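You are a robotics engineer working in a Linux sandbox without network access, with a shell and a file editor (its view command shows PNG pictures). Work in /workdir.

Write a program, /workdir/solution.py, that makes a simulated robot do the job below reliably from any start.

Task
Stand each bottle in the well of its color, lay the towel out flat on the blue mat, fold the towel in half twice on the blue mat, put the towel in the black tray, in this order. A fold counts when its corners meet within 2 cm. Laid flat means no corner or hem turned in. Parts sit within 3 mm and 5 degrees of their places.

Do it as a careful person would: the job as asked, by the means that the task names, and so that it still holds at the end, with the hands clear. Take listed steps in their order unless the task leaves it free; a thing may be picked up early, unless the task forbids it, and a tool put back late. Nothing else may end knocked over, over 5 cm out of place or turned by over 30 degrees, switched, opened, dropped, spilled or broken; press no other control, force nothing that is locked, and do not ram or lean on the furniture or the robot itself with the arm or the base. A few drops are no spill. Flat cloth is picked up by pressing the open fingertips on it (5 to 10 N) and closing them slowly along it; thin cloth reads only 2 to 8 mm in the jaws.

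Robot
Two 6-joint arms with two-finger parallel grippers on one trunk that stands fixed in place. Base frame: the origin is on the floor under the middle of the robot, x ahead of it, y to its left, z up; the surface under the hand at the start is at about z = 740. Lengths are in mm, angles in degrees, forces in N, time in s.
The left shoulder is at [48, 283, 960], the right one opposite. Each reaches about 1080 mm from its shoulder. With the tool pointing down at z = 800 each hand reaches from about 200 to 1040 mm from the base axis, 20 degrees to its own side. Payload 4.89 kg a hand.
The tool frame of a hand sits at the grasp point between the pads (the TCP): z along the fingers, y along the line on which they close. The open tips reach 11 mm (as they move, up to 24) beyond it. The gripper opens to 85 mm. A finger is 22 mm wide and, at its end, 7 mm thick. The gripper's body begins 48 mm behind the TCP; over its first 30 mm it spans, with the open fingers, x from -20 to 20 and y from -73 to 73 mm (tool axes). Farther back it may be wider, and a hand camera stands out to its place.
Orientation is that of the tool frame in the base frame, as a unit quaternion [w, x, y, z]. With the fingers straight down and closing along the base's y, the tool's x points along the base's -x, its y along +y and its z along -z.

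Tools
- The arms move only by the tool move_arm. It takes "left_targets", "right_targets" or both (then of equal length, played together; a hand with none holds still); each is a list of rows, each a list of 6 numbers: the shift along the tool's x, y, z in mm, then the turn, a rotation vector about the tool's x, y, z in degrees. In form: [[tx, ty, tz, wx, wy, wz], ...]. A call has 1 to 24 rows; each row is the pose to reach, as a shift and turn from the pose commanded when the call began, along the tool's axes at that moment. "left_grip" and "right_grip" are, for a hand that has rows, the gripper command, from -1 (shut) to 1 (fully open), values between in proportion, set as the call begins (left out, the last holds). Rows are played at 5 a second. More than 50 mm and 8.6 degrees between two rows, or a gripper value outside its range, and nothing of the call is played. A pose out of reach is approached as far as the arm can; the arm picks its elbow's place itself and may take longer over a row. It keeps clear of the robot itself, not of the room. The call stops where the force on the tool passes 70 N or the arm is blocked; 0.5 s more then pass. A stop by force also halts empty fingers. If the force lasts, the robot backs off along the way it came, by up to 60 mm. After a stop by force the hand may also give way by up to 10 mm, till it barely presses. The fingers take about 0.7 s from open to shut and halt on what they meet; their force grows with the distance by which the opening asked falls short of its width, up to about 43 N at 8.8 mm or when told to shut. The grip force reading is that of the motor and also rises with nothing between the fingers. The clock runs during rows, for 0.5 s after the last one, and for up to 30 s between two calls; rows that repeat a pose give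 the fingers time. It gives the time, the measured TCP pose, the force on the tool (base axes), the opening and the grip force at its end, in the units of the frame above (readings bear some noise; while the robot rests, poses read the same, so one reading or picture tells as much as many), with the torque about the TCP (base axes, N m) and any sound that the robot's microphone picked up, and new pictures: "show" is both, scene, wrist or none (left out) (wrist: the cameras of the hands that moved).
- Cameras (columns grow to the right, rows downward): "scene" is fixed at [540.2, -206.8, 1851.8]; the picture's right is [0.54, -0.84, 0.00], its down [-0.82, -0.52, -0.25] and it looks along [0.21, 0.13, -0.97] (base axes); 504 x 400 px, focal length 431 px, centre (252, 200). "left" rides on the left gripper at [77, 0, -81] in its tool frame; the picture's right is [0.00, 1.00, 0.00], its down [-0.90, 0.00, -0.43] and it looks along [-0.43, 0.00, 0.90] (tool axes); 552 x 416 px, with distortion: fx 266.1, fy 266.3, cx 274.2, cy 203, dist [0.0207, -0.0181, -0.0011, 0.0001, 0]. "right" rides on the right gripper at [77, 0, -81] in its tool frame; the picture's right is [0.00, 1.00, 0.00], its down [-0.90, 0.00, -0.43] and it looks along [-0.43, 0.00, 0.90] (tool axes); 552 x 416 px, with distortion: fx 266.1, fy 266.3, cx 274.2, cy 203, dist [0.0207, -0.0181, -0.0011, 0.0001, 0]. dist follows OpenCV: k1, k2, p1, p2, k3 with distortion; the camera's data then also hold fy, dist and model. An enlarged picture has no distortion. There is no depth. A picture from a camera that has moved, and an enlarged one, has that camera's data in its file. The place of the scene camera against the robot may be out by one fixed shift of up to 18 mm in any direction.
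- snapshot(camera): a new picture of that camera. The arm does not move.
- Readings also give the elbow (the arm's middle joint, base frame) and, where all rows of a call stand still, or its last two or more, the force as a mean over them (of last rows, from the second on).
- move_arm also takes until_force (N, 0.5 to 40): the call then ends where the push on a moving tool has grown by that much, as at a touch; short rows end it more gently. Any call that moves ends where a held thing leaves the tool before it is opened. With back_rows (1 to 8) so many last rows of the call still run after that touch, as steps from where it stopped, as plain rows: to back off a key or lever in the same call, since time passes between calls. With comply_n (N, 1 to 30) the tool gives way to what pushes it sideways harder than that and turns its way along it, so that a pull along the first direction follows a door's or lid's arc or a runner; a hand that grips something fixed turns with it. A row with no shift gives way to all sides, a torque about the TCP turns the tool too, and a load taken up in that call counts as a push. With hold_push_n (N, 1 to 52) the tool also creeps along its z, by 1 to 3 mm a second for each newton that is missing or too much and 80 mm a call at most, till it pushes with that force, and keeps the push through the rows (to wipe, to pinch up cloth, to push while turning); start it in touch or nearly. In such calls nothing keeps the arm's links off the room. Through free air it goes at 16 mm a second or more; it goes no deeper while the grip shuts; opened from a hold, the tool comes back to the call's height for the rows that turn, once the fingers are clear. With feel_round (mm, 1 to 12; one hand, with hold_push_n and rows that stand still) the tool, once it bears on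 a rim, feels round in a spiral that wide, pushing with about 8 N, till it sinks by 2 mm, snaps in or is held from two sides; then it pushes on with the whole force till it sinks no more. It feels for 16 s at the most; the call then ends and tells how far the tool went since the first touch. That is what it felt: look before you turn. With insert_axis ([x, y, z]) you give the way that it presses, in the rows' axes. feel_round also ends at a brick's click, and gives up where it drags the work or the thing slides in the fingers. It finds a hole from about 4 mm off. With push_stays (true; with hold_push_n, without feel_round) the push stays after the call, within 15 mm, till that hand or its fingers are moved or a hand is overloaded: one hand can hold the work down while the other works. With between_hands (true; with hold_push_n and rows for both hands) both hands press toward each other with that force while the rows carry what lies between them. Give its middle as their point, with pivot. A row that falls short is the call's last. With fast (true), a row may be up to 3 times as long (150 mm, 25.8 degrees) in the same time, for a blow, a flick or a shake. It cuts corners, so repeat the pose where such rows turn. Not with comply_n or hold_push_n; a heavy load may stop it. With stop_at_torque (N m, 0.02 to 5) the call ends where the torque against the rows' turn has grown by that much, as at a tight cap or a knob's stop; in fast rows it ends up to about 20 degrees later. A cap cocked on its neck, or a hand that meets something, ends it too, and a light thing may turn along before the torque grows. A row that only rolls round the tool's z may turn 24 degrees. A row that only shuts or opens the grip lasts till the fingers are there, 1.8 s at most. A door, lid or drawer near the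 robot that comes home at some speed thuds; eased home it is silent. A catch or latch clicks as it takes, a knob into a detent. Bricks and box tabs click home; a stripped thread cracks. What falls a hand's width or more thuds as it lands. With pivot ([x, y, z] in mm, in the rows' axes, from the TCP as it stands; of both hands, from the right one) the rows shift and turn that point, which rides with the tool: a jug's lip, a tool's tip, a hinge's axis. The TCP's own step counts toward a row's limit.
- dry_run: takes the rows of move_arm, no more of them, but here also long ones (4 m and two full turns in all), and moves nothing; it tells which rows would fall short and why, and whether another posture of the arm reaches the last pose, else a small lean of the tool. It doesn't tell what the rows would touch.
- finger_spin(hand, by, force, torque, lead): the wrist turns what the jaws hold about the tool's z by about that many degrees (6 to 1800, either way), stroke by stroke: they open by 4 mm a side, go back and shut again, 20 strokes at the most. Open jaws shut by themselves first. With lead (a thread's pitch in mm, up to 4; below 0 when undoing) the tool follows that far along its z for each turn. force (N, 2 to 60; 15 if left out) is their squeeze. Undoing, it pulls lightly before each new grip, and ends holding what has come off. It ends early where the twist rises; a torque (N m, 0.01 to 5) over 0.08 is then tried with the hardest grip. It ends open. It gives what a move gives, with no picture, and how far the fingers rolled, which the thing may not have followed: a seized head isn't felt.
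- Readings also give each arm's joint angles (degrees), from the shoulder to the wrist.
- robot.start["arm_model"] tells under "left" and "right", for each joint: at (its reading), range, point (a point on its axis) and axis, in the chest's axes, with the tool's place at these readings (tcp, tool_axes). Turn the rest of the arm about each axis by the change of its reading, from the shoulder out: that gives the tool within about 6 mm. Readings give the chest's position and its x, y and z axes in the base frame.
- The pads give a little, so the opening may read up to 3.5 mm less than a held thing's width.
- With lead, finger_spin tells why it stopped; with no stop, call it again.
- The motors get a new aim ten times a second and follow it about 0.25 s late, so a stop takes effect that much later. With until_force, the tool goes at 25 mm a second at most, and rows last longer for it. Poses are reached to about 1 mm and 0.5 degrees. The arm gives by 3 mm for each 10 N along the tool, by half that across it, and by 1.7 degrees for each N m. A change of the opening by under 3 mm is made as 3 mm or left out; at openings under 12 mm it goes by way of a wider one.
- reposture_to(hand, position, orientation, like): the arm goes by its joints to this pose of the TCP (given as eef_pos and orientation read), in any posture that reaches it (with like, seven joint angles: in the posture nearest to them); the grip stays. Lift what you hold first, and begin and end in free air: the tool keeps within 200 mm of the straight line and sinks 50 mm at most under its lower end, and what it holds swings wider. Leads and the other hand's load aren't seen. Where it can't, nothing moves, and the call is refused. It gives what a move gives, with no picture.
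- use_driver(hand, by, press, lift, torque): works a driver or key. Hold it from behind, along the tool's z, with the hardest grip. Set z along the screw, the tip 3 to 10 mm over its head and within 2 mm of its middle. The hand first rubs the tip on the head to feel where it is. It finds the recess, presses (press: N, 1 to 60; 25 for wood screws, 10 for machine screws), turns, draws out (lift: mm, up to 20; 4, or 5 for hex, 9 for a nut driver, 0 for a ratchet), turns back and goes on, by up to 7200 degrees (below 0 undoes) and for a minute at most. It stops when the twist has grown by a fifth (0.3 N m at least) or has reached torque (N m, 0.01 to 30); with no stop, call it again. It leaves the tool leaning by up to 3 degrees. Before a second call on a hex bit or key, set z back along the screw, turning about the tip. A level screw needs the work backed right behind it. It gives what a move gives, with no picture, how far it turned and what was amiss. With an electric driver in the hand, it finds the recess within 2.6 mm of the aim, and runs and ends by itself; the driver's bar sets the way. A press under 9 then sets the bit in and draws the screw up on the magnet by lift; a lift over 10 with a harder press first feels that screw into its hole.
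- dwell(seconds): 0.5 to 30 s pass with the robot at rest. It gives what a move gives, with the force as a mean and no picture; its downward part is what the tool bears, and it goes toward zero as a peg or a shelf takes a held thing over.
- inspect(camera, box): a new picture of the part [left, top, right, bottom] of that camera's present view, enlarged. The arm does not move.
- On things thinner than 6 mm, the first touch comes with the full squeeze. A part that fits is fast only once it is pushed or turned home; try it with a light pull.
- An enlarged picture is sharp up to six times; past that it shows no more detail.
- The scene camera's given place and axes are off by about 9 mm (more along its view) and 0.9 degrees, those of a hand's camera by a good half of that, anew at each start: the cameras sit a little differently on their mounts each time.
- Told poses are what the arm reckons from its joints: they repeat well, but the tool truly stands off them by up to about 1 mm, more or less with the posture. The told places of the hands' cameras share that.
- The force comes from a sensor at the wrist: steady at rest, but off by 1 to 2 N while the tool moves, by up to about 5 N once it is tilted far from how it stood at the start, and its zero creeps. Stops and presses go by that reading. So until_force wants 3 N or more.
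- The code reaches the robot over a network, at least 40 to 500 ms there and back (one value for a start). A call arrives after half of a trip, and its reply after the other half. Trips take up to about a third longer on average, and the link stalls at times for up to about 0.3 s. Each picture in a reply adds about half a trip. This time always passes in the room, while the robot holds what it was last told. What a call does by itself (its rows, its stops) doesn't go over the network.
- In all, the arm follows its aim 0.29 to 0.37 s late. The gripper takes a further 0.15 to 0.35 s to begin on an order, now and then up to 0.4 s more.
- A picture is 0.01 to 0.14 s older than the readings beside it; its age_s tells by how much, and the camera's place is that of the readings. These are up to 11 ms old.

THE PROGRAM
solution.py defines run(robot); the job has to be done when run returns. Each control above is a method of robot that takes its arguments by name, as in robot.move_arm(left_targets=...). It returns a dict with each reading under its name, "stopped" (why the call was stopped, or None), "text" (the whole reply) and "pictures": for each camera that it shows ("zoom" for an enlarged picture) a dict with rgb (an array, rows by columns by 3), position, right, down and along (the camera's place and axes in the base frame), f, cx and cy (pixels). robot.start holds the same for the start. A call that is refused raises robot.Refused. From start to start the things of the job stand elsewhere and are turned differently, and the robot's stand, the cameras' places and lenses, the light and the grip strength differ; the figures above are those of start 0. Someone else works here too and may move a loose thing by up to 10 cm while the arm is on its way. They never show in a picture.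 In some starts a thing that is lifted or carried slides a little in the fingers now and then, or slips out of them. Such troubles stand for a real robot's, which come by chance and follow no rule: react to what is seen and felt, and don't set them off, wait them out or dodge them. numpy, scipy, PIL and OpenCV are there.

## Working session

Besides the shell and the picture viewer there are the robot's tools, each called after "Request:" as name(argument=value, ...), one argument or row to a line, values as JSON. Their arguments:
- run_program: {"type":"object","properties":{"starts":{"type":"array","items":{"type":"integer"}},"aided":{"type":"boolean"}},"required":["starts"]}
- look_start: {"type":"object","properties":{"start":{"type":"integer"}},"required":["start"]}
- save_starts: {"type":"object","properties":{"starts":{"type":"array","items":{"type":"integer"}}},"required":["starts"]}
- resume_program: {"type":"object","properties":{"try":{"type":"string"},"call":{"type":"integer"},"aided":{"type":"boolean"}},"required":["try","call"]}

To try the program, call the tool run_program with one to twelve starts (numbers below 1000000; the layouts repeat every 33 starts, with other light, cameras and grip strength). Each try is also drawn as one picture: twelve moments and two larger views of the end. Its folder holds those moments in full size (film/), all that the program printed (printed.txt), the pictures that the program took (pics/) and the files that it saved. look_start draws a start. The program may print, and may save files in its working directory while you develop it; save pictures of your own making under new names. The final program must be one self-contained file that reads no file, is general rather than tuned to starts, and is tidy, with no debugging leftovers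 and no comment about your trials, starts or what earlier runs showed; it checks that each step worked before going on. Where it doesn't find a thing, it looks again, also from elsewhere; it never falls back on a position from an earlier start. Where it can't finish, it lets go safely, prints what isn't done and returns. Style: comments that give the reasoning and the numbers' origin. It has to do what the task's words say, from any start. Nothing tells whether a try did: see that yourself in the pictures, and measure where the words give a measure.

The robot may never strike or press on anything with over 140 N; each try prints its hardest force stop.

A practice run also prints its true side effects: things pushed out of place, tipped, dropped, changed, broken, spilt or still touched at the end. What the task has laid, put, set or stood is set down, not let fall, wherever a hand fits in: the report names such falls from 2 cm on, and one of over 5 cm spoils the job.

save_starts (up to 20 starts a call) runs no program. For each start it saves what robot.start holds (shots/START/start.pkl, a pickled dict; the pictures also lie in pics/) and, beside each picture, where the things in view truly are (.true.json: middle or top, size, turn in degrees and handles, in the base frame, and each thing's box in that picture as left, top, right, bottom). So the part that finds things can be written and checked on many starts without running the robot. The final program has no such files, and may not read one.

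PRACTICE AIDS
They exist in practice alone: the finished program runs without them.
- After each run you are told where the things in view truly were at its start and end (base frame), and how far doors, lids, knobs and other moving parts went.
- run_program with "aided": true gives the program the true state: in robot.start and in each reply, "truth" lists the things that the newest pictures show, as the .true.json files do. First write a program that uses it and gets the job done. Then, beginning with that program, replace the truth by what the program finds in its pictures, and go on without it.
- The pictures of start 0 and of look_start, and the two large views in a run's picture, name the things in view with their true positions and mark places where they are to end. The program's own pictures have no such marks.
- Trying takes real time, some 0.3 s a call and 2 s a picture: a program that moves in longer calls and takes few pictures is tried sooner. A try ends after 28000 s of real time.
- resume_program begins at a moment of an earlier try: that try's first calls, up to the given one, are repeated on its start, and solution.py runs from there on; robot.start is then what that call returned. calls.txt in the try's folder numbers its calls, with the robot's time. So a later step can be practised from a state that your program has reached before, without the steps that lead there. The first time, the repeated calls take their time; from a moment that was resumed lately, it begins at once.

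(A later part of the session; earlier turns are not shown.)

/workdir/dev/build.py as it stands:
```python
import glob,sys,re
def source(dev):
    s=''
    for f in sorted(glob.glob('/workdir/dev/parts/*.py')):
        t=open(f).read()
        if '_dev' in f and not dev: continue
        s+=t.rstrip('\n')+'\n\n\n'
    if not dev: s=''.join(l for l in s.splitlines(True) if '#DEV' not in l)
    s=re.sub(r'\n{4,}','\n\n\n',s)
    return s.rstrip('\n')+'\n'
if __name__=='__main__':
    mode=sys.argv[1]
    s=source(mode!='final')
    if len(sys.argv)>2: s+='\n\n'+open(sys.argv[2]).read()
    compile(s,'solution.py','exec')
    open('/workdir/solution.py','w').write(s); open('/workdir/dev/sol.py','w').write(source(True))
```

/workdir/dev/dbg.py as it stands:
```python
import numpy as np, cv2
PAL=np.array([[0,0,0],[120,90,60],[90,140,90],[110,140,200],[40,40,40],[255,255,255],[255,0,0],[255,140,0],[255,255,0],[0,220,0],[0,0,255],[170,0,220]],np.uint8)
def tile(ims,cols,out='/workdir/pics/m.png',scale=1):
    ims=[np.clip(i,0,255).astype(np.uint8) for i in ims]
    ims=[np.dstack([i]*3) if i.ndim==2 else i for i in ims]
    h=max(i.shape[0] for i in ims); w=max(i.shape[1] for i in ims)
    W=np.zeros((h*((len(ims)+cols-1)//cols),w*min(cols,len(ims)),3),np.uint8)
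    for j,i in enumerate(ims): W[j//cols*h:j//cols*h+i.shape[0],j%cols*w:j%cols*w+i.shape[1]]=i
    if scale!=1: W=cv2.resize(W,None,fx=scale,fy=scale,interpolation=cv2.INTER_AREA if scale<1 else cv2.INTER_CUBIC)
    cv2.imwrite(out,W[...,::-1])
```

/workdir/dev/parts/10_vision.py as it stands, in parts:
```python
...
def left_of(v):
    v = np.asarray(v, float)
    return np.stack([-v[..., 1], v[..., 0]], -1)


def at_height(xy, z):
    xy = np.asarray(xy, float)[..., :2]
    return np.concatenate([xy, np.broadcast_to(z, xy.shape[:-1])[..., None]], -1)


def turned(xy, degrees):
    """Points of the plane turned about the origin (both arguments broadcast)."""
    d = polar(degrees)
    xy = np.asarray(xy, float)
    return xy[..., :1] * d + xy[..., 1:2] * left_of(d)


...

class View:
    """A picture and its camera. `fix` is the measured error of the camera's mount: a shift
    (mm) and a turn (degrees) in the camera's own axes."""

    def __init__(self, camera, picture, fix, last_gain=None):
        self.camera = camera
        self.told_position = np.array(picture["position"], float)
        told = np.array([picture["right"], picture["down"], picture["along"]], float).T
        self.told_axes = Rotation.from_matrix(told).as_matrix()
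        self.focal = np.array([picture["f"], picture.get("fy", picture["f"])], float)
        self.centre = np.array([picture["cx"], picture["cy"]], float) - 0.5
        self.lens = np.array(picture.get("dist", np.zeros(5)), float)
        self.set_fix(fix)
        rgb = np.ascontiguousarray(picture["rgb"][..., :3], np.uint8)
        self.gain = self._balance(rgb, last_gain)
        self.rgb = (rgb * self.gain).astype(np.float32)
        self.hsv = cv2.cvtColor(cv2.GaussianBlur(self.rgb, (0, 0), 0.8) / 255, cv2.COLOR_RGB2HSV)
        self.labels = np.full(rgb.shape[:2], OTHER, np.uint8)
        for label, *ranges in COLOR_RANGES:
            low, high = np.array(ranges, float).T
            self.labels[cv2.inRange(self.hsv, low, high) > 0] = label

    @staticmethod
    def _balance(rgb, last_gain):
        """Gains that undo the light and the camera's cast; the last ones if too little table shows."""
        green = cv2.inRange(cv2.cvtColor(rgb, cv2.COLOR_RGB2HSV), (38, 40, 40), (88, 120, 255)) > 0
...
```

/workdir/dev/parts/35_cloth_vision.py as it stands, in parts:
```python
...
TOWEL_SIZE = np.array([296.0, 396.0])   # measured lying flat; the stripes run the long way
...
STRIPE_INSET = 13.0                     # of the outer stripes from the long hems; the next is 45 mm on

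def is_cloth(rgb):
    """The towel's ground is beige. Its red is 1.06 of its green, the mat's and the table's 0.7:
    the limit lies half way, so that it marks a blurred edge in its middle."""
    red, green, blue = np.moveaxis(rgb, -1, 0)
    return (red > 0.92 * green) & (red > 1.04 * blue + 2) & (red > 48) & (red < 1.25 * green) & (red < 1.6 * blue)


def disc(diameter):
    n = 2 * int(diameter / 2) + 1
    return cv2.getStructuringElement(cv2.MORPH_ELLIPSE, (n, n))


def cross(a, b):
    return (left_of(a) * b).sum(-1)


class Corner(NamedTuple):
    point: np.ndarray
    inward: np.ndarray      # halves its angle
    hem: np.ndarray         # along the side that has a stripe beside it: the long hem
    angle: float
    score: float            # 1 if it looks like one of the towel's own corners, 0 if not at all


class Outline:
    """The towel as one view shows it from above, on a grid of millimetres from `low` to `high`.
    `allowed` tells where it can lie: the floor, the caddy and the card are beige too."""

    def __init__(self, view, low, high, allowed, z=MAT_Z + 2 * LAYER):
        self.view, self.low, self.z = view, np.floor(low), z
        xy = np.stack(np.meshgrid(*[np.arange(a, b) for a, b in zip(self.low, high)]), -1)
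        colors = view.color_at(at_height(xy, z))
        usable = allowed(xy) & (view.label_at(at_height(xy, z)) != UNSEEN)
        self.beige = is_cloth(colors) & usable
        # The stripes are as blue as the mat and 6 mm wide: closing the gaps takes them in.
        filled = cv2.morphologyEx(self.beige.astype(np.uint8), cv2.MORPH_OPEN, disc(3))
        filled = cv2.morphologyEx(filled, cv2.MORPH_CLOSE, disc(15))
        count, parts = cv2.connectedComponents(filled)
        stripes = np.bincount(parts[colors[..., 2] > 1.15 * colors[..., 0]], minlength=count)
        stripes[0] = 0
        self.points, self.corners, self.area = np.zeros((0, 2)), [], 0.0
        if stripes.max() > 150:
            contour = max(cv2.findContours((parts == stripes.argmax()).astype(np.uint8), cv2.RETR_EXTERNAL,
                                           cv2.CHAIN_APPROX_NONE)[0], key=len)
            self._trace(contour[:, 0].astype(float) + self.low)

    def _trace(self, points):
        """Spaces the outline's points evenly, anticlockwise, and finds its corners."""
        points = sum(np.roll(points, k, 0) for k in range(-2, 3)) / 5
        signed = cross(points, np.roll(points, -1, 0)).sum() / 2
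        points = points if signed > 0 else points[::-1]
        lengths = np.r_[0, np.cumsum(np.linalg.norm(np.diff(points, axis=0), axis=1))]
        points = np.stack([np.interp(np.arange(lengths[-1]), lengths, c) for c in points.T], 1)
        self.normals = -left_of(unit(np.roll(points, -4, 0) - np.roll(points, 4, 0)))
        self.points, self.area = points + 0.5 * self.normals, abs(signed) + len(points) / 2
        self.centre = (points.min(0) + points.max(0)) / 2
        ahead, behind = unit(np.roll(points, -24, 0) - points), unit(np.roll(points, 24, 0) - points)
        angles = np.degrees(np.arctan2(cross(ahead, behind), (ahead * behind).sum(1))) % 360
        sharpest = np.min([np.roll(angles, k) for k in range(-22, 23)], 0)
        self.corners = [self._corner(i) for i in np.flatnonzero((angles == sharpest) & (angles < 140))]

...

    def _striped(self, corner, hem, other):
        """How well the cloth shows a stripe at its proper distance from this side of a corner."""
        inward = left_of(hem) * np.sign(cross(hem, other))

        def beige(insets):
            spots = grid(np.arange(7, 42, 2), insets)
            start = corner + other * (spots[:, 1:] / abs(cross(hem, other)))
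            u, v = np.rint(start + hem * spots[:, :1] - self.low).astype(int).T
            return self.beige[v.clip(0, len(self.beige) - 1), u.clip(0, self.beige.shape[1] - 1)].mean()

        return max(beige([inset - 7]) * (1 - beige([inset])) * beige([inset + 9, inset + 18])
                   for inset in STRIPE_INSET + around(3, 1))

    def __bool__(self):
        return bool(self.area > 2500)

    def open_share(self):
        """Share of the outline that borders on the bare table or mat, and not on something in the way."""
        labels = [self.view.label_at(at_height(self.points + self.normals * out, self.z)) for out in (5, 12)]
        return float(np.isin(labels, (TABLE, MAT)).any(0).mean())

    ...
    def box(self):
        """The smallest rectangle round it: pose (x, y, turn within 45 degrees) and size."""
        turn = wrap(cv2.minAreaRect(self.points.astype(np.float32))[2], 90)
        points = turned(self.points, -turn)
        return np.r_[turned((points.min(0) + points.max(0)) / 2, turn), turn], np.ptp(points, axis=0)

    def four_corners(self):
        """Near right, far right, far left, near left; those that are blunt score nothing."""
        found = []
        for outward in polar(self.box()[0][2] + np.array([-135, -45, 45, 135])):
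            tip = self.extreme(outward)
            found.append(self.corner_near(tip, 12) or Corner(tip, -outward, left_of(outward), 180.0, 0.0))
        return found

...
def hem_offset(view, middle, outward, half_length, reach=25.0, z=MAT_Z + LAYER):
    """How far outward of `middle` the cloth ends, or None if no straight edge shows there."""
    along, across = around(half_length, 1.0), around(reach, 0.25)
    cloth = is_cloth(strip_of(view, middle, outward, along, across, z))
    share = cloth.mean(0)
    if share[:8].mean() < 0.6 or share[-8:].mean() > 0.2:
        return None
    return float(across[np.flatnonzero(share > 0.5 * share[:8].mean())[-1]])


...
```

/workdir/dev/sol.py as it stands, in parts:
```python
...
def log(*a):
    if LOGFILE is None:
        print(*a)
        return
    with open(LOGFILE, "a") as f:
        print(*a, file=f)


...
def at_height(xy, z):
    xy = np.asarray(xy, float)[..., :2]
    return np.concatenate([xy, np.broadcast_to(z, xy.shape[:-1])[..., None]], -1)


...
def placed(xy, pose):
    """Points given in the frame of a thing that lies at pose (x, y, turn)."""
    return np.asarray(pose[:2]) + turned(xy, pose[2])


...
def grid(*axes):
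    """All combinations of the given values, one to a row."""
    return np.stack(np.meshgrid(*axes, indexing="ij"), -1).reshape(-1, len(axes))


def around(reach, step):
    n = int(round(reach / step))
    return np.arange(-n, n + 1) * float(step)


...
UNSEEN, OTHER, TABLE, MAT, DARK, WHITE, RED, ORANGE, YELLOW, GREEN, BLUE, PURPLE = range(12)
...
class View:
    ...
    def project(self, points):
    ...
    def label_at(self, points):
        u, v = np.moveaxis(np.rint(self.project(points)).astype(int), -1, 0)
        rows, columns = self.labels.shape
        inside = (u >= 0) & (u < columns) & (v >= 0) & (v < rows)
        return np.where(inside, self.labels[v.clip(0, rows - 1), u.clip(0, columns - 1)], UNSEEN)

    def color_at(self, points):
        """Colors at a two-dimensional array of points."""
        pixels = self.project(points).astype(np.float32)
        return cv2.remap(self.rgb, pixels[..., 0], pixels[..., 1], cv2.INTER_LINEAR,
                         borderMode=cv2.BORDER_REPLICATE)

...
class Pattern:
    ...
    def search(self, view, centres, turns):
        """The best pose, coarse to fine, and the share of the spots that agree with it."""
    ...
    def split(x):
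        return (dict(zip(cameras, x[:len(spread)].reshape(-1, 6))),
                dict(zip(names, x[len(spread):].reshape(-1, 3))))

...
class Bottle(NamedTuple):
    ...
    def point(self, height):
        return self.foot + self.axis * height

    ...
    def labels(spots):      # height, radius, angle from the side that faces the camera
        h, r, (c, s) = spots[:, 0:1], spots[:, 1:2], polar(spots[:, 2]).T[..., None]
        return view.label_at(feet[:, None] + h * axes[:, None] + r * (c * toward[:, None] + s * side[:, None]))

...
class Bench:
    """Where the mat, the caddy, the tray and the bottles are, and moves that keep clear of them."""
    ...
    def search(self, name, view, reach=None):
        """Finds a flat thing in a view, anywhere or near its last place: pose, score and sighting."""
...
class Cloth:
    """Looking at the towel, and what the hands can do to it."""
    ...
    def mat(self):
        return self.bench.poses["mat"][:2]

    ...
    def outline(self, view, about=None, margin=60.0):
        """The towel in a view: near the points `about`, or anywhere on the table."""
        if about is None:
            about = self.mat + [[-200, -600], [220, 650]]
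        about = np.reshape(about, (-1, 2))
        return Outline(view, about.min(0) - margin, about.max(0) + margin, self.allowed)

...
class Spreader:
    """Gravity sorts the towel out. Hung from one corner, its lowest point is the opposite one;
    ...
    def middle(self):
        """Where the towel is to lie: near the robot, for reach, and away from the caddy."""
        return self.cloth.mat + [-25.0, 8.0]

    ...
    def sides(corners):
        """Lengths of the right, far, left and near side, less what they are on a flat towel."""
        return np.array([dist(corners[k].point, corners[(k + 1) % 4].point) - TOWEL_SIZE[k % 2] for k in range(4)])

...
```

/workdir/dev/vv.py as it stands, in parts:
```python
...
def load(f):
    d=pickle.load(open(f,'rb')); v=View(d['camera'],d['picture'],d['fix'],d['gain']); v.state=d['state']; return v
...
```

```bash
cd /workdir/runs; cat > ../dev/bseq.py <<'EOF'
import sys,re
for f in sys.argv[1:]:
    out=[];c=0
    for l in open(f+'/log.txt'):
        if 'bottles done' in l: out.append(l.strip()[3:]); break
        m=re.match(r'  \[#(\d+)',l)
        if m:
            c=m[1]
            if 'held thing' in l: out.append(f'SLIP#{c}')
            elif 'stopped' in l and 'as was asked' not in l: out.append(f'STOP#{c}')
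            elif 'feel_round' in l: out.append(f'feel#{c}')
        elif l.startswith('== bottle'): out.append('|'+l.split()[2][:3]+l.split()[3])
        elif l.startswith('plan'): out.append('none' if l.strip()=='plan None' else l[7].upper()+re.findall(r'float64\((-?\d+)|int64\((-?\d+)',l)[1][1]+('' if 'None' in l else 's'))
        elif l.startswith('released'):
            if float(l.split()[1])<0.5: out.append('rel%.1f'%float(l.split()[1]))
        elif l.startswith('bottle') and c!=0 and int(c)>12: out.append('?'+l.split()[1][:3]+('-' if 'None' in l else ''))
    print(f[-7:],' '.join(out))
EOF
python3 ../dev/bseq.py 038_start*
```

```text
_start0 |whi1 R0 |yel1 L15s |yel2 R0 |ora1 R0 |red1 R0 |pur1 R0 SLIP#54 ?pur ?blu ?gre |pur2 R0 |blu1 R0 feel#80 feel#87 feel#93 |blu2 R0 feel#114 feel#119 feel#124 SLIP#126 ?blu ?gre |blu3 R45s ?blu ?gre |gre1 R0 |blu4 R45s ?blu |blu5 R45s ?blu |blu6 R45s ?blu |blu7 R45s ?blu bottles done [10] #170
_start1 |whi1 R0 |yel1 R0 |ora1 R15 |red1 R0 |pur1 R0 |blu1 R0 |gre1 R0 bottles done [] #67
start10 |whi1 R0 |yel1 R15 |ora1 R0 |red1 R0 |pur1 R15 |blu1 R0 |gre1 L15s |gre2 R0 bottles done [] #76
start14 |whi1 R0 |yel1 R0 |ora1 R0 |red1 R0 SLIP#37 ?red ?pur ?blu ?gre |red2 R0 |pur1 R0 |blu1 R15 |gre1 R15 bottles done [] #77
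start15 |whi1 R25s |whi2 R0 SLIP#18 ?whi ?yel ?ora ?red ?pur ?blu ?gre |whi3 R0 feel#30 |yel1 R15 |ora1 R0 SLIP#46 ?ora ?red ?pur ?blu ?gre |ora2 R0 |red1 R0 SLIP#63 ?red ?pur ?blu ?gre |red2 R0 feel#76 feel#82 |pur1 R0 |blu1 R0 |gre1 R0 SLIP#108 ?gre |gre2 R0 bottles done [] #121
start16 |whi1 R25s |whi2 R0 |yel1 R0 |ora1 R35s |ora2 R0 |red1 R0 |pur1 R0 |blu1 R0 |gre1 R15 bottles done [] #85
start18 |whi1 R15 |yel1 R0 |ora1 L15s |ora2 R0 |red1 R0 |pur1 R0 STOP#60 |blu1 R0 STOP#70 |gre1 L0s |gre2 R0 bottles done [] #92
start19 |whi1 R15 STOP#14 |yel1 R0 |ora1 R0 |red1 R15 |pur1 L15s |pur2 R0 |blu1 R0 STOP#69 |gre1 R0 bottles done [] #80
_start2 |whi1 R0 |yel1 R0 |ora1 R25s |ora2 R0 |red1 R0 |pur1 R0 SLIP#53 ?pur ?blu ?gre |pur2 R45s |pur3 R0 |blu1 R0 |gre1 R0 feel#89 bottles done [] #92
_start3 |whi1 L15s |whi2 R0 |yel1 R0 |ora1 R0 |red1 R0 |pur1 R0 |blu1 R0 |gre1 R25s |gre2 R0 bottles done [] #83
_start7 |whi1 R0 |yel1 R0 |ora1 R15 |red1 L0s |red2 R0 feel#51 |pur1 L0s |pur2 R0 |blu1 R0 |gre1 R0 bottles done [] #91
_start9 |whi1 R0 feel#14 |yel1 R15 SLIP#27 ?yel ?ora ?red ?pur ?blu ?gre |yel2 none ?yel ?ora ?red ?pur ?blu ?gre |yel3 none ?yel ?ora ?red ?pur ?blu ?gre |ora1 R0 |red1 R0 |pur1 R0 feel#67 |blu1 R15 STOP#77 |gre1 R0 |yel4 none ?yel |yel5 none ?yel |yel6 none ?yel |yel7 none ?yel bottles done [8] #108
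```

```bash
cd /workdir/runs;  short() { sed -E 's/ T\[[^]]*\]//g; s/ e\[[^]]*\]//g; s/; the commanded.*//; s/ lev[-0-9.]+//g; s/array//g; s/np.float64//g; s/Bottle\(color=//; s/  +/ /g' | cut -c1-${1:-200}; }; sed -n '/== bottle blue 1/,/== bottle blue 2/p' 038_start0/log.txt | grep -v view | short 210 | head -42; echo; sed -n '/== bottle blue 3/,/== bottle green 1/p' 038_start0/log.txt | grep -v view | short 210 | head -8;  echo; grep -A3 'bottle yellow 2' 038_start9/log.txt | short;  grep 'bottle yellow Bo' 038_start9/log.txt | tail -1 | short; grep -E '#(60|70) ' 038_start18/log.txt | short 260; grep -E '#(14|69) ' 038_start19/log.txt | short 260
```

```text
== bottle blue 1
plan ('right', np.int64(10), np.int64(0), None)
 [#70 211.9s/266] R[ 785.1 -202.3 894. ] F[ 0.2 -0.1 0.4] w51.9 {'right_grip': 0.22} 
seen 10, foot=([ 785.2, -201.5, 742. ]), axis=([0., 0., 1.])) 0.9999999999999999 ([785.0, -202.0, 798.0], -51.0, 0)
 [#71 214.4s/268] R[ 785.5 -201.5 814. ] F[0. 0.3 0.7] w51.9 
 [#72 216.2s/270] R[ 785.5 -201.5 814.2] F[0. 0.2 1.1] w33.1 {'right_grip': -0.53} 
 [#73 220.2s/276] R[ 735. -426.1 878. ] F[0. 0.1 0. ] w33.1 
in hand [ 0.2 -0. 72.2] [ 0.1 0. -57.3] -> [24.4 -0. 73.9] [-19. 0. -54.1] [0.4153846153846154, 0.4] ([735.0, -426.0, 862.0], -51.0, 0)
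caddy [ 679. -420.2 174.2] 158 0.8833333333333333 ([679.0, -420.0, 758.0], 174.0, 0)
 [#74 226.3s/283] R[ 735. -425.4 883.8] F[-0.6 1.6 0.6] w33.1 
 [#75 228.3s/286] R[ 734.7 -425.3 884.1] F[-0.5 1.3 0.7] w33.1 
in hand [24.4 -0. 73.9] [-19. 0. -54.1] -> [48.4 0. 64.4] [-35.7 -0. -44.8] [0.23076923076923078, 0.23076923076923078] ([730.0, -427.0, 869.0], 143.0, 19)
caddy [ 678.4 -420.4 174.2] 103 0.6833333333333333 ([679.0, -420.0, 758.0], 174.0, 0)
 [#76 230.4s/288] R[ 734.9 -424.9 858.5] F[-0.4 1.5 1.5] w33.1 
 [#77 231.8s/290] R[ 734. -425.4 859.5] F[-0.3 1.5 1.4] w33.1 
 [#78 233.2s/292] R[ 734.8 -425.1 858.1] F[-0.6 1.2 1.3] w33.1 
 [#79 235.0s/295] R[ 734.5 -425.3 847.3] F[0.4 1.2 2.8] w33.1 {'until_force': 5.0} ["stopped in row 5 (right hand): the force on the tool changed by as much as was asked
 [#80 252.6s/320] R[ 735. -426.6 847.2] F[2.9 5.1 9.9] w33.1 {'hold_push_n': 10.0, 'feel_round': 4.0, 'insert_axis': [0.3308201765910802, -1.0429633054138343e-18, 0.9436938119751801]} ['the right tool went sinc
 [#81 254.0s/322] R[ 734.7 -426.8 847.3] F[0.3 2.6 3.6] w33.1 {'until_force': 6.0} ["stopped in row 3 (right hand): the force on the tool changed by as much as was asked
lowered to [ 733.9 -426.9 769.4] ([730.0, -429.0, 832.0], 143.0, 19)
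 [#82 255.7s/325] R[ 732.9 -427.7 883. ] F[-0.8 1.3 0.9] w33.1 
 [#83 258.0s/328] R[ 734.4 -424.8 884.6] F[-0.7 1.1 0.9] w33.1 
in hand [24.4 -0. 73.9] [-19. 0. -54.1] -> [17.6 -0. 74.2] [-14.4 -0. -55.5] [0.2, 0.18461538461538463] ([730.0, -427.0, 869.0], 143.0, 20)
caddy [ 678.4 -420.1 174.2] 108 0.6833333333333333 ([679.0, -420.0, 758.0], 174.0, 0)
 [#84 260.1s/331] R[ 734.7 -425.7 858. ] F[-0.5 1.3 1.4] w32.8 
 [#85 261.5s/333] R[ 734.2 -424.7 858.9] F[-0.4 1.3 1.5] w32.8 
 [#86 263.3s/336] R[ 734.3 -424.9 850. ] F[0. 1.2 3.1] w32.8 {'until_force': 5.0} ["stopped in row 5 (right hand): the force on the tool changed by as much as was asked
 [#87 280.9s/366] R[ 736.9 -425.2 849.2] F[1.6 5.7 8.8] w32.8 {'hold_push_n': 10.0, 'feel_round': 4.0, 'insert_axis': [0.3308201765910802, -1.0429633054138343e-18, 0.9436938119751801]} ['the right tool went sin
 [#88 282.2s/369] R[ 736.3 -425.1 849.3] F[0.1 3.1 3.6] w32.8 {'until_force': 6.0} ["stopped in row 3 (right hand): the force on the tool changed by as much as was asked
lowered to [ 735.2 -425.5 771.4] ([731.0, -427.0, 831.0], 140.0, 17)
 [#89 284.0s/372] R[ 736.5 -426.3 883. ] F[-0.6 1.3 0.8] w32.8 
 [#90 286.2s/375] R[ 733.9 -425.8 884. ] F[-0.4 1.8 1.3] w32.8 
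in hand [24.4 -0. 73.9] [-19. 0. -54.1] -> [14.4 0. 75.9] [-11.7 0. -56.1] [0.2, 0.15384615384615385] ([729.0, -428.0, 866.0], 140.0, 17)
caddy [ 678.6 -420.5 174.2] 104 0.6833333333333333 ([679.0, -420.0, 758.0], 174.0, 0)
 [#91 288.4s/378] R[ 734.6 -425.4 859.1] F[-0.4 1.4 1.3] w32.8 
 [#92 290.2s/380] R[ 734.8 -425.4 849.7] F[0. 1.6 2.7] w32.8 {'until_force': 5.0} ["stopped in row 5 (right hand): the force on the tool changed by as much as was asked
 [#93 307.8s/414] R[ 737.9 -424.7 848.7] F[1.6 6. 8.5] w32.8 {'hold_push_n': 10.0, 'feel_round': 4.0, 'insert_axis': [0.3308201765910802, -1.0429633054138343e-18, 0.9436938119751801]} ['the right tool went sinc
 [#94 309.1s/417] R[ 737.6 -424.8 848.8] F[0.2 3.6 3.3] w32.8 {'until_force': 6.0} ["stopped in row 3 (right hand): the force on the tool changed by as much as was asked
lowered to [ 736.1 -425.1 770.9] ([733.0, -427.0, 831.0], 140.0, 17)
 [#95 310.9s/421] R[ 736.5 -426.3 883.5] F[-0.6 1.4 0.7] w32.8 
 [#96 314.8s/428] R[ 745.8 -188.4 849.4] F[-0.8 1.4 1.5] w32.8 
in hand [24.4 -0. 73.9] [-19. 0. -54.1] -> [ 1.6 -0. 76. ] [ -2.9 0. -57.2] [0.8615384615384616, 0.8307692307692308] ([741.0, -191.0, 832.0], 145.0, 18)

== bottle blue 3
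plan ('right', np.int64(180), np.int64(45), ([ 709.2, -189.4, 742. ]))
 [#132 450.6s/633] R[ 621.9 -171.7 835.5] F[ 2.6 -2.5 -2.9] w52.5 {'right_grip': 0.22} 
seen 10, foot=([ 734.5, -195.1, 759. ]), axis=([-1. , 0.2, 0. ])) 0.048639999999999996 ([660.0, -181.0, 759.0], 75.0, 90)
seen 10, foot=([ 714.4, -193.2, 759. ]), axis=([-1. , 0.2, 0. ])) 0.28430769230769226 ([660.0, -181.0, 759.0], 75.0, 90)
 [#133 454.9s/638] R[ 470.3 -518.5 1001.1] F[-0.2 0.5 0.4] w52.5 
 [#135 460.1s/644] L[ 705.2 226.6 1061.6] F[-0.4 0.4 -0.1] w85.3 R[ 793.7 -214.1 1059.9] F[-0.4 0.4 -0.3] w85.3 {'left_grip': 1.0, 'right_grip': 1.0} 
 [#136 463.2s/648] L[ 794.1 126. 1059.7] F[-0.3 1.2 -0.3] w85.3 R[ 703.7 -314.3 1059.9] F[-0.1 0.8 0.2] w85.3 {'left_grip': 1.0, 'right_grip': 1.0} 

== bottle yellow 2
plan None
 [#33 119.3s/190] R[ 470.8 -520.6 1000. ] F[ 0.1 0.1 -0.2] w85.3 
 view 24 scene
bottle yellow 8, foot=([ 787.3, -169.4, 759. ]), axis=([0.8, 0.6, 0. ])) 0.9999999999999999
 [#60 175.1s/253] R[ 727.7 -235.7 820.1] F[-0.2 -0.4 1. ] w33.2 {'hold_push_n': 10.0, 'feel_round': 4.0, 'insert_axis': [-0.05885758527869073, 5.960753477986923e-18, 0.9982663896251146]} ['the right tool went since the first touch: [0.5, 2.0, -26.6]', 'stopped
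 [#70 205.8s/297] R[ 678.9 -215.7 820. ] F[ 0. -0.7 1.4] w33.2 {'hold_push_n': 10.0, 'feel_round': 4.0, 'insert_axis': [-0.08158823051573394, -7.327860743961834e-17, 0.9966661229525723]} ['the right tool went since the first touch: [2.0, -1.8, -26.8]', 'stoppe
 [#14 58.5s/94] R[ 708.9 -306.1 820.7] F[-0.5 0.1 0.6] w33.2 {'hold_push_n': 10.0, 'feel_round': 4.0, 'insert_axis': [0.18768348335687196, -9.25857876631677e-18, 0.9822295607825247]} ['the right tool went since the first touch: [4.2, 1.4, -25.8]', 'stopped in 
 [#69 201.4s/298] R[ 690.5 -255.5 820.4] F[0.2 0.2 2.1] w33.2 {'hold_push_n': 10.0, 'feel_round': 4.0, 'insert_axis': [-0.05029524775828337, 2.8179584184559496e-17, 0.998734393146112]} ['the right tool went since the first touch: [1.2, -1.4, -27.4]', 'stopped 
```

```bash
cd /workdir/runs; short() { sed -E 's/ T\[[^]]*\]//g; s/ e\[[^]]*\]//g; s/ F\[[^]]*\]//g; s/; the commanded.*//; s/ lev[-0-9.]+//g; s/array//g; s/np.float64//g; s/Bottle\(color=//; s/  +/ /g; s/\(right hand\): the held thing left the tool//' | cut -c1-${1:-200}; }; for s in 0 2 9 14 15; do sed '/bottles done/q' 038_start$s/log.txt | grep -E '^  \[#|^seen|^bottle' | awk '/held thing/{print p2; print p; print; f=1} /^bottle/&&f{print; f=0} {p2=p; p=$0}' | grep -v 'right_grip.: 0.22' | short 130 | awk 'NR%4!=1' | sed "s/^/s$s /"; done; grep -h 'in hand' 038_start*/log.txt | python3 -c "
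import sys,re,numpy as np
R=[]
for l in sys.stdin:
    a=re.findall(r'\[([^\]]*)\]',l)
    f0,a0,f1,a1=[np.array(x.split(),float) for x in a[:4]]; sc=max(eval(a[4])); t=re.search(r'(\d+)\)$',l.strip())
    R.append((np.linalg.norm(f1-f0),f1[2]-f0[2],a1[0]-a0[0],sc,int(t[1]) if t else -1))
R=np.array(R); print(len(R)); np.set_printoptions(precision=2,suppress=True)
print(np.percentile(R[:,3],[5,25,50,75])); print(R[R[:,0]>2.0][:45].T.round(1).tolist())"
```

```text
s0  [#53 162.8s/211] R[768.4 -78.2 814.5] w33.1 {'right_grip': -0.53} 
s0  [#54 164.7s/214] R[768. -78.2 947.3] w20.0 ['stopped in row 4 
s0 bottle purple 11, foot=([767.3, -74. , 742. ]), axis=([0., 0., 1.])) 0.9999999999999999
s0  [#125 425.1s/601] R[ 731.1 -434.6 870.3] w32.8 
s0  [#126 428.2s/607] R[ 743.7 -188.8 872.4] w20.0 ['heard: thud', 'stopped in row 11 
s0 bottle blue 10, foot=([ 713.1, -193.2, 759. ]), axis=([-1. , 0.2, 0. ])) 0.7533333333333333
s2  [#52 129.8s/184] R[ 662.8 -106.2 813.8] w33.1 {'right_grip': -0.53} 
s2  [#53 131.8s/189] R[ 680.1 -207.5 955.5] w20.2 ['heard: thud', 'stopped in row 7 
s2 bottle purple 11, foot=([640.6, -94.4, 757. ]), axis=([-0.9, 0.5, 0. ])) 0.9999999999999999
s9  [#26 93.3s/153] R[852.8 -1. 814.3] w33.1 {'right_grip': -0.53} 
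s9  [#27 96.5s/159] R[ 741. -258.5 954.7] w20.0 ['heard: thud', 'stopped in row 11 
s9 bottle yellow 8, foot=([ 787.4, -169.4, 759. ]), axis=([0.8, 0.6, 0. ])) 0.9999999999999999
s14  [#36 116.6s/173] R[815.8 -83.4 814.2] w33.3 {'right_grip': -0.53} 
s14  [#37 118.3s/177] R[816. -83.1 946.7] w20.5 ['stopped in row 4 
s14 bottle red 6, foot=([816.9, -82.5, 742. ]), axis=([0., 0., 1.])) 0.9999999999999999
s15  [#17 59.2s/86] R[779.8 59.8 813.7] w33.2 {'right_grip': -0.53} 
s15  [#18 60.9s/90] R[780.2 56.9 953.2] w20.5 ['stopped in row 5 
s15 bottle white 5, foot=([778.5, 64.6, 742. ]), axis=([0., 0., 1.])) 0.9999999999999999
s15  [#45 156.4s/237] R[ 776.2 -243.9 813.9] w33.2 {'right_grip': -0.53} 
s15  [#46 158.2s/240] R[ 774.2 -256.7 954.2] w20.5 ['stopped in row 5 
s15 bottle orange 7, foot=([ 778. , -242.5, 742. ]), axis=([0., 0., 1.])) 0.8599999999999998
s15  [#62 205.5s/293] R[749.6 -97.6 813.9] w33.2 {'right_grip': -0.53} 
s15  [#63 207.2s/296] R[749.4 -97.9 947.5] w20.5 ['stopped in row 4 
s15 bottle red 6, foot=([745.7, -88.9, 742. ]), axis=([0., 0., 1.])) 0.9999999999999999
s15  [#107 352.5s/504] R[756. -32. 813.3] w33.2 {'right_grip': -0.53} 
s15  [#108 354.2s/507] R[754.4 -37.7 954.2] w20.5 ['stopped in row 5 
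s15 bottle green 9, foot=([758.5, -38.9, 742. ]), axis=([0., 0., 1.])) 0.98
110
[0.35 0.51 0.63 0.74]
[[24.3, 25.8, 6.8, 10.2, 22.9, 22.9, 11.6, 7.4, 23.3, 6.1, 8.9, 7.4, 8.7, 3.8, 13.1, 14.6, 3.2, 4.7, 7.0, 10.6, 5.5, 7.2, 3.6, 7.3, 21.6, 3.4, 6.1, 35.5, 2.3, 3.2, 17.8, 12.6, 23.4, 7.4, 2.8, 7.2], [1.7, -9.5, 0.3, 2.0, 2.1, -13.9, 9.6, 0.4, -12.4, 5.6, -3.0, 7.0, 8.1, -1.8, -1.8, -5.9, 2.8, -2.3, -1.5, 10.0, 0.5, 6.8, 3.5, -4.8, -12.0, -2.0, 5.7, -1.9, -2.0, 1.4, -8.9, 11.6, 8.1, 7.2, -0.9, 0.1], [-19.1, -16.7, 4.6, 7.3, 16.1, 17.3, -8.1, -6.2, 17.5, 1.9, 6.8, 1.8, 2.2, 2.6, -10.8, 11.7, 2.0, 3.5, 4.8, 4.0, 2.9, 1.9, -0.5, -0.4, 16.4, 2.3, 1.6, -27.1, -0.9, 0.9, 13.5, 3.6, -13.8, 1.7, 2.1, 5.5], [0.4, 0.2, 0.2, 0.2, 0.9, 0.5, 0.5, 0.4, 0.4, 0.6, 0.4, 0.6, 0.6, 0.6, 0.4, 0.3, 0.7, 0.4, 0.6, 0.7, 0.5, 0.6, 0.7, 0.2, 0.4, 0.6, 0.6, 0.4, 0.5, 0.5, 0.4, 0.7, 0.5, 0.5, 0.6, 0.5], [0.0, 19.0, 20.0, 17.0, 18.0, 1.0, 17.0, 13.0, 0.0, 0.0, 1.0, 0.0, 1.0, 1.0, 11.0, 1.0, 0.0, 0.0, 0.0, 0.0, 1.0, 1.0, 0.0, 3.0, 0.0, 1.0, 0.0, 0.0, 1.0, 1.0, 1.0, 0.0, 19.0, 5.0, 0.0, 0.0]]
```

```bash
cd /workdir/dev; sed -n '/== bottle blue 3/,/== bottle green 1/p' ../runs/038_start0/log.txt | grep -E 'view|^bottle' | cut -c1-120 | head -12; python3 - <<'EOF'
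from vv import *
from dbg import PAL
import re
L=open('../runs/038_start0/log.txt').read().split('== bottle blue 3')[1]
ns=[int(x) for x in re.findall(r'view (\d+)',L)[:7]]
ims=[]
for n in (ns[0],ns[4],ns[6]):
    v=load(f'../runs/038_start0/v{n:03d}.pkl'); ims+=[v.rgb,PAL[v.labels]]
tile([ims[i] for i in (0,2,4,1,3,5)],3,scale=0.8)
EOF
```

```text
  view 58 right
  view 59 scene
  view 60 scene
  view 61 left
  view 62 right
  view 63 left
  view 64 right
bottle blue Bottle(color=10, foot=array([ 713. , -194.6,  759. ]), axis=array([-1. ,  0.3,  0. ])) 0.7866666666666666
bottle green Bottle(color=9, foot=array([799.1,  85. , 742. ]), axis=array([0., 0., 1.])) 0.98
```

View /workdir/pics/m.png

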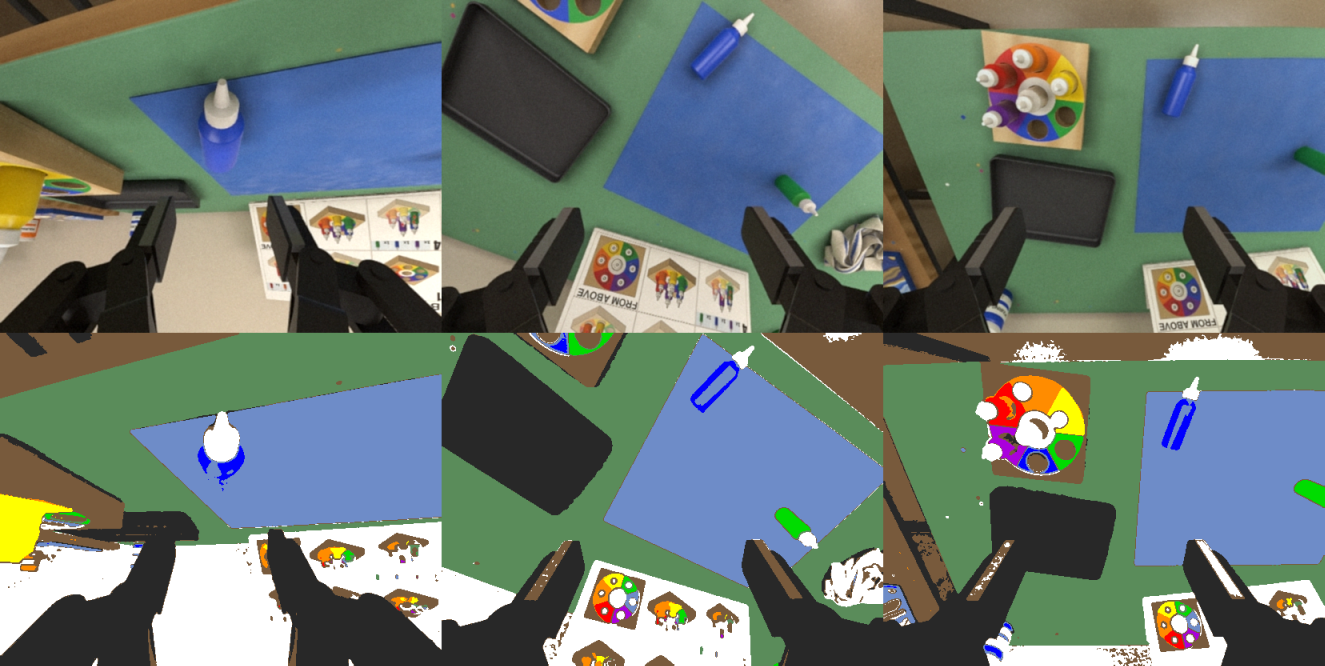

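```bash
cd /workdir/dev; cat > t_col.py <<'EOF'
from vv import *
import re
np.set_printoptions(precision=2,suppress=True,linewidth=200)
rows=[]
for r in sorted(glob.glob('../runs/038_start*')):
    b=pickle.load(open(r+'/bench.pkl','rb')); mat=b['poses']['mat']
    out={}
    for f in sorted(glob.glob(r+'/v*.pkl'))[::2]:
        v=load(f); T={t['name']:t for t in v.state['truth'] or []}
        cam='scene' if v.camera=='scene' else 'hand'
        pts=at_height(placed(grid(around(170,10),around(200,10)),mat),742.)
        lab=v.label_at(pts); px=np.rint(v.project(pts)).astype(int)[lab==MAT]
        if len(px)>200: out.setdefault('mat'+cam,[]).append(np.percentile(v.hsv[px[:,1],px[:,0],0],[50,97]))
        for n,t in T.items():
            if n.startswith('blue sq') and 'centre' in t and t.get('tilt')==0 and t['centre'][2]<800 and cam=='hand':
                c=np.array(t['centre']); p=c+grid([0],[0],np.arange(-40,5,3.))
                if (v.label_at(p)==BLUE).mean()>0.3:
                    q=np.rint(v.project(p)).astype(int)[np.isin(v.label_at(p),(BLUE,MAT))]; out.setdefault('blue',[]).append(np.percentile(v.hsv[q[:,1],q[:,0],0],[10,50]))
        if 'towel' in T and T['towel']['lies_open']>0.3 and T['towel']['top_z']<810:
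            c=np.array(T['towel']['own_corners'],float); p=at_height(c[:,:2].mean(0)+grid(around(25,2),around(25,2)),748.)
            ok=v.label_at(p)!=UNSEEN
            if ok.all():
                col=v.color_at(p[None])[0]; col=col[col[:,0]>=np.percentile(col[:,0],50)]; m=np.median(col,0)
                if m[0]>70 and m[0]>0.85*m[1]: out.setdefault('cloth'+cam,[]).append([m[0]/m[1],m[0]/m[2],m[0]])
    print(r[-7:],*[f"{k} {np.min(x,0)}-{np.max(x,0)}" if k.startswith('cloth') else f"{k} {np.median(x,0).round(0)}" for k,x in sorted(out.items())])
EOF
python3 t_col.py
```

```text
_start0 blue [224. 225.] clothhand [  1.08   1.26 163.13]-[  1.08   1.26 182.78] clothscene [  1.05   1.21 183.4 ]-[  1.07   1.25 208.1 ] mathand [219. 221.] matscene [219. 221.]
_start1 blue [225. 225.] clothhand [  1.07   1.27 156.38]-[  1.08   1.28 185.18] clothscene [  1.07   1.21 174.33]-[  1.09   1.3  229.83] mathand [219. 220.] matscene [220. 221.]
start10 blue [222. 225.] clothhand [  1.06   1.23 170.76]-[  1.09   1.26 201.92] clothscene [  1.05   1.23 178.32]-[  1.08   1.26 206.53] mathand [219. 221.] matscene [219. 221.]
start14 blue [225. 225.] clothscene [  1.05   1.22 154.57]-[  1.08   1.26 200.96] mathand [219. 221.] matscene [219. 220.]
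start15 blue [225. 225.] clothhand [  0.99   1.17 157.35]-[  1.06   1.25 188.05] clothscene [  1.01   1.18 162.11]-[  1.05   1.23 198.81] mathand [217. 219.] matscene [218. 220.]
start16 blue [224. 224.] clothhand [  1.07   1.27 174.59]-[  1.07   1.27 174.59] clothscene [  1.08   1.22 170.16]-[  1.09   1.28 205.12] mathand [219. 221.] matscene [220. 222.]
start18 blue [224. 225.] clothhand [  1.01   1.22 145.64]-[  1.08   1.26 198.05] clothscene [  1.05   1.22 184.94]-[  1.07   1.26 194.84] mathand [217. 219.] matscene [217. 219.]
start19 blue [224. 225.] clothhand [  1.04   1.21 178.35]-[  1.04   1.25 190.47] clothscene [  1.04   1.23 186.9 ]-[  1.07   1.24 197.9 ] mathand [217. 219.] matscene [218. 220.]
_start2 blue [224. 225.] clothhand [  1.06   1.25 178.96]-[  1.07   1.27 196.79] clothscene [  1.05   1.22 163.04]-[  1.08   1.27 206.52] mathand [219. 221.] matscene [220. 222.]
_start3 blue [224. 225.] clothhand [  1.03   1.24 115.18]-[  1.08   1.28 181.19] clothscene [  1.05   1.19 160.35]-[  1.08   1.27 209.88] mathand [217. 219.] matscene [218. 221.]
_start7 blue [224. 225.] clothhand [  1.09   1.27 158.51]-[  1.1    1.31 184.75] clothscene [  1.07   1.23 181.39]-[  1.09   1.28 207.88] mathand [219. 221.] matscene [219. 221.]
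_start9 blue [224. 224.] clothhand [  1.06   1.28 128.37]-[  1.07   1.33 172.79] clothscene [  1.04   1.21 168.16]-[  1.08   1.27 196.53] mathand [216. 218.] matscene [218. 219.]
```

```bash
cd /workdir/dev; mkdir -p old && cp parts/*.py old/; python3 - <<'EOF'
import re
def sub(f,a,b,n=1):
    s=open('parts/'+f).read(); assert s.count(a)>=1,(f,a); open('parts/'+f,'w').write(s.replace(a,b) if n==0 else s.replace(a,b,n))
# ---- vision: gloss on the blue bottle
sub('10_vision.py','''            self.labels[cv2.inRange(self.hsv, low, high) > 0] = label
''','''            self.labels[cv2.inRange(self.hsv, low, high) > 0] = label
        # The gloss along the blue bottle's back has the color of the mat.
        between = cv2.morphologyEx((self.labels == BLUE).astype(np.uint8), cv2.MORPH_CLOSE, disc(19))
        self.labels[(between > 0) & (self.labels == MAT)] = BLUE
''')
sub('10_vision.py','''class View:
''','''def disc(diameter):
    n = 2 * int(diameter / 2) + 1
    return cv2.getStructuringElement(cv2.MORPH_ELLIPSE, (n, n))


class View:
''')
sub('10_vision.py','''def at_height(xy, z):''','''def cross(a, b):
    return (left_of(a) * b).sum(-1)


def at_height(xy, z):''')
f='35_cloth_vision.py'
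s=open('parts/'+f).read()
a=s.index('def is_cloth'); b=s.index('class Corner')
s=s[:a]+'''def is_beige(rgb):
    """The towel's ground: its red is 1.06 of its green and 1.25 of its blue. The arms are greyer."""
    red, green, blue = np.moveaxis(rgb, -1, 0)
    return (red > 0.96 * green) & (red < 1.2 * green) & (red > 1.13 * blue) & (red < 1.55 * blue) & (red > 70)


def is_pale(rgb):
    """The mat's and the table's red is 0.7 of their green: this limit lies half way to the
    towel's, and so marks a blurred hem in its middle."""
    return (rgb[..., 0] > 0.93 * rgb[..., 1]) & (rgb[..., 0] > 48)


'''+s[b:]
a=s.index('        self.beige = is_cloth'); b=s.index('    def _trace')
s=s[:a]+'''        sure = cv2.morphologyEx((is_beige(colors) & usable).astype(np.uint8), cv2.MORPH_OPEN, disc(3))
        self.beige = is_pale(colors) & usable & (cv2.dilate(sure, disc(13)) > 0)
        # The stripes are as blue as the mat and 6 mm wide: closing the gaps takes them in.
        count, parts = cv2.connectedComponents(cv2.morphologyEx(self.beige.astype(np.uint8), cv2.MORPH_CLOSE, disc(13)))
        # What else is pale on the table has no stripes.
        sizes = np.minimum(np.bincount(parts[sure > 0], minlength=count),
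                           30 * np.bincount(parts[colors[..., 2] > colors[..., 0]], minlength=count))
        sizes[0] = 0
        self.points, self.corners, self.area = np.zeros((0, 2)), [], 0.0
        if sizes.max() > 1000:
            contour = max(cv2.findContours((parts == sizes.argmax()).astype(np.uint8), cv2.RETR_EXTERNAL,
                                           cv2.CHAIN_APPROX_NONE)[0], key=len)
            self._trace(contour[:, 0].astype(float) + self.low)

'''+s[b:]
a=s.index('    def _striped'); b=s.index('    def __bool__')
s=s[:a]+'''    def _beige_share(self, points):
        u, v = np.rint(points - self.low).astype(int).T
        return self.beige[v.clip(0, len(self.beige) - 1), u.clip(0, self.beige.shape[1] - 1)].mean()

    def _striped(self, corner, hem, other):
        """How well the cloth shows a stripe at its proper distance from this side of a corner."""
        def beige(insets):
            spots = grid(np.arange(7, 42, 2), insets)
            return self._beige_share(corner + other * (spots[:, 1:] / abs(cross(hem, other))) + hem * spots[:, :1])

        return max(beige([inset - 7]) * (1 - beige([inset])) * beige([inset + 9, inset + 18])
                   for inset in STRIPE_INSET + around(3, 1))

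    def stripe_runs_on(self, corner):
        """How much of a corner's stripe still shows 110 to 190 mm on, from 0 to 1."""
        steps = np.arange(110, 190, 2.0)[:, None]
        lines = [corner.point + corner.across * (STRIPE_INSET + shift) + steps * turned(corner.hem, turn)
                 for shift, turn in grid(around(6, 2), around(10, 1))]
        return max((1 - self._beige_share(line)) * self._beige_share(line + 12 * corner.across)
                   * self._beige_share(line - 8 * corner.across) for line in lines)

'''+s[b:]
s=s.replace('''0 if not at all
''','''0 if not at all

    @property
    def across(self):
        """Square to the long hem, into the cloth."""
        return left_of(self.hem) * np.sign(cross(self.hem, self.inward))
''')
s=s.replace("cloth = is_cloth(strip_of","cloth = is_pale(strip_of")
open('parts/'+f,'w').write(s)
EOF
cat > t_out.py <<'EOF'
from vv import *
np.set_printoptions(precision=2,suppress=True,linewidth=200)
def outl(run,n,about=None):
    v=load(f'../runs/{run}/v{n:03d}.pkl'); b=pickle.load(open(f'../runs/{run}/bench.pkl','rb'))
    bench=Bench(None); bench.poses=b['poses']; bench.near_edge=b['near_edge']; c=Cloth(bench)
    t=[t for t in v.state['truth'] or [] if t['name']=='towel']
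    return c.outline(v,about),(np.array(t[0]['own_corners'],float) if t else None),c
if __name__=='__main__':
  for s,n in ((15,81),(15,110),(7,83),(3,69),(19,53),(9,94),(2,93),(18,43),(18,54),(1,52),(19,41)):
    o,t,c=outl(f'038_start{s}',n)
    print(s,n,round(o.area/TOWEL_SIZE.prod(),3),round(o.open_share(),2),o.box()[1].round(),[round(k.score,1) for k in o.four_corners()],np.array([np.linalg.norm(t[:,:2]-k.point,axis=1).min() for k in o.four_corners()]).round(),Spreader.sides(o.four_corners()).round())
  for s,n in ((0,122),(10,57),(9,104),(16,59),(14,83),(2,72),(15,74),(15,103),(1,55),(1,74),(7,59),(7,76),(10,44),(19,44),(19,70),(3,79),(3,53)):
    o,t,c=outl(f'038_start{s}',n); cs=sorted([k for k in o.corners if k.point[0]>c.mat[0]-40],key=lambda k:-k.point[1])
    print(s,n,[(round(k.score,1),round(o.stripe_runs_on(k),2)) for k in cs])
EOF
python3 t_out.py
```

```text
15 81 0.984 1.0 [301. 397.] [1.0, 1.0, 1.0, 1.0] [1. 1. 3. 2.] [ 1. -4.  5. -2.]
15 110 0.987 1.0 [302. 398.] [1.0, 0.4, 0.7, 1.0] [1. 2. 2. 1.] [ 1. -2.  4. -2.]
7 83 0.976 1.0 [302. 399.] [1.0, 0.1, 0.9, 1.0] [2. 1. 3. 1.] [ 2. -2.  3.  1.]
3 69 0.98 1.0 [301. 398.] [1.0, 1.0, 1.0, 1.0] [1. 2. 2. 2.] [-1. -5. -1. -0.]
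19 53 0.974 0.98 [297. 397.] [0.9, 0.9, 1.0, 1.0] [2. 7. 2. 2.] [-6. -6. -4. -6.]
9 94 0.962 1.0 [299. 400.] [0.9, 1.0, 1.0, 1.0] [2. 3. 2. 2.] [-14.  -2.  -0.  -2.]
2 93 0.933 1.0 [300. 381.] [1.0, 1.0, 0.9, 1.0] [ 2.  1. 16. 14.] [  0. -20.  -1. -17.]
18 43 0.383 0.94 [185. 412.] [0.0, 0.0, 0.0, 0.0] [104.   2.  37.  37.] [-113.   47. -296.  -25.]
18 54 0.341 0.93 [158. 438.] [0.0, 0.0, 0.0, 0.0] [32. 24.  5. 26.] [-249.   41. -275.   18.]
1 52 0.449 0.72 [183. 498.] [0.0, 1.0, 0.0, 0.0] [ 94.   1.  67. 104.] [-201.   89. -169.   53.]
19 41 0.594 0.63 [219. 671.] [0.2, 1.0, 0.0, 0.0] [ 74.   2. 229. 243.] [-100.  279. -241.  187.]
0 122 [(0.5, np.float64(0.14)), (0.6, np.float64(1.0))]
10 57 [(1.0, np.float64(0.15)), (0.8, np.float64(1.0))]
9 104 [(1.0, np.float64(0.14)), (1.0, np.float64(1.0))]
16 59 [(0.3, np.float64(0.13)), (1.0, np.float64(1.0))]
14 83 [(1.0, np.float64(0.31)), (0.3, np.float64(0.5))]
2 72 [(1.0, np.float64(0.12)), (0.2, np.float64(0.95))]
15 74 [(1.0, np.float64(1.0)), (0.6, np.float64(0.14))]
15 103 [(0.8, np.float64(0.83)), (0.9, np.float64(0.14))]
1 55 [(1.0, np.float64(0.9)), (0.7, np.float64(0.14))]
1 74 [(0.1, np.float64(0.15)), (0.2, np.float64(0.19))]
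7 59 [(0.3, np.float64(1.0)), (1.0, np.float64(0.12))]
7 76 [(0.6, np.float64(0.62))]
10 44 [(1.0, np.float64(1.0)), (0.9, np.float64(0.15))]
19 44 [(1.0, np.float64(1.0)), (0.9, np.float64(0.14))]
19 70 [(1.0, np.float64(0.15)), (1.0, np.float64(1.0))]
3 79 [(1.0, np.float64(1.0)), (0.1, np.float64(0.25))]
3 53 [(0.3, np.float64(0.2)), (1.0, np.float64(0.12))]
```

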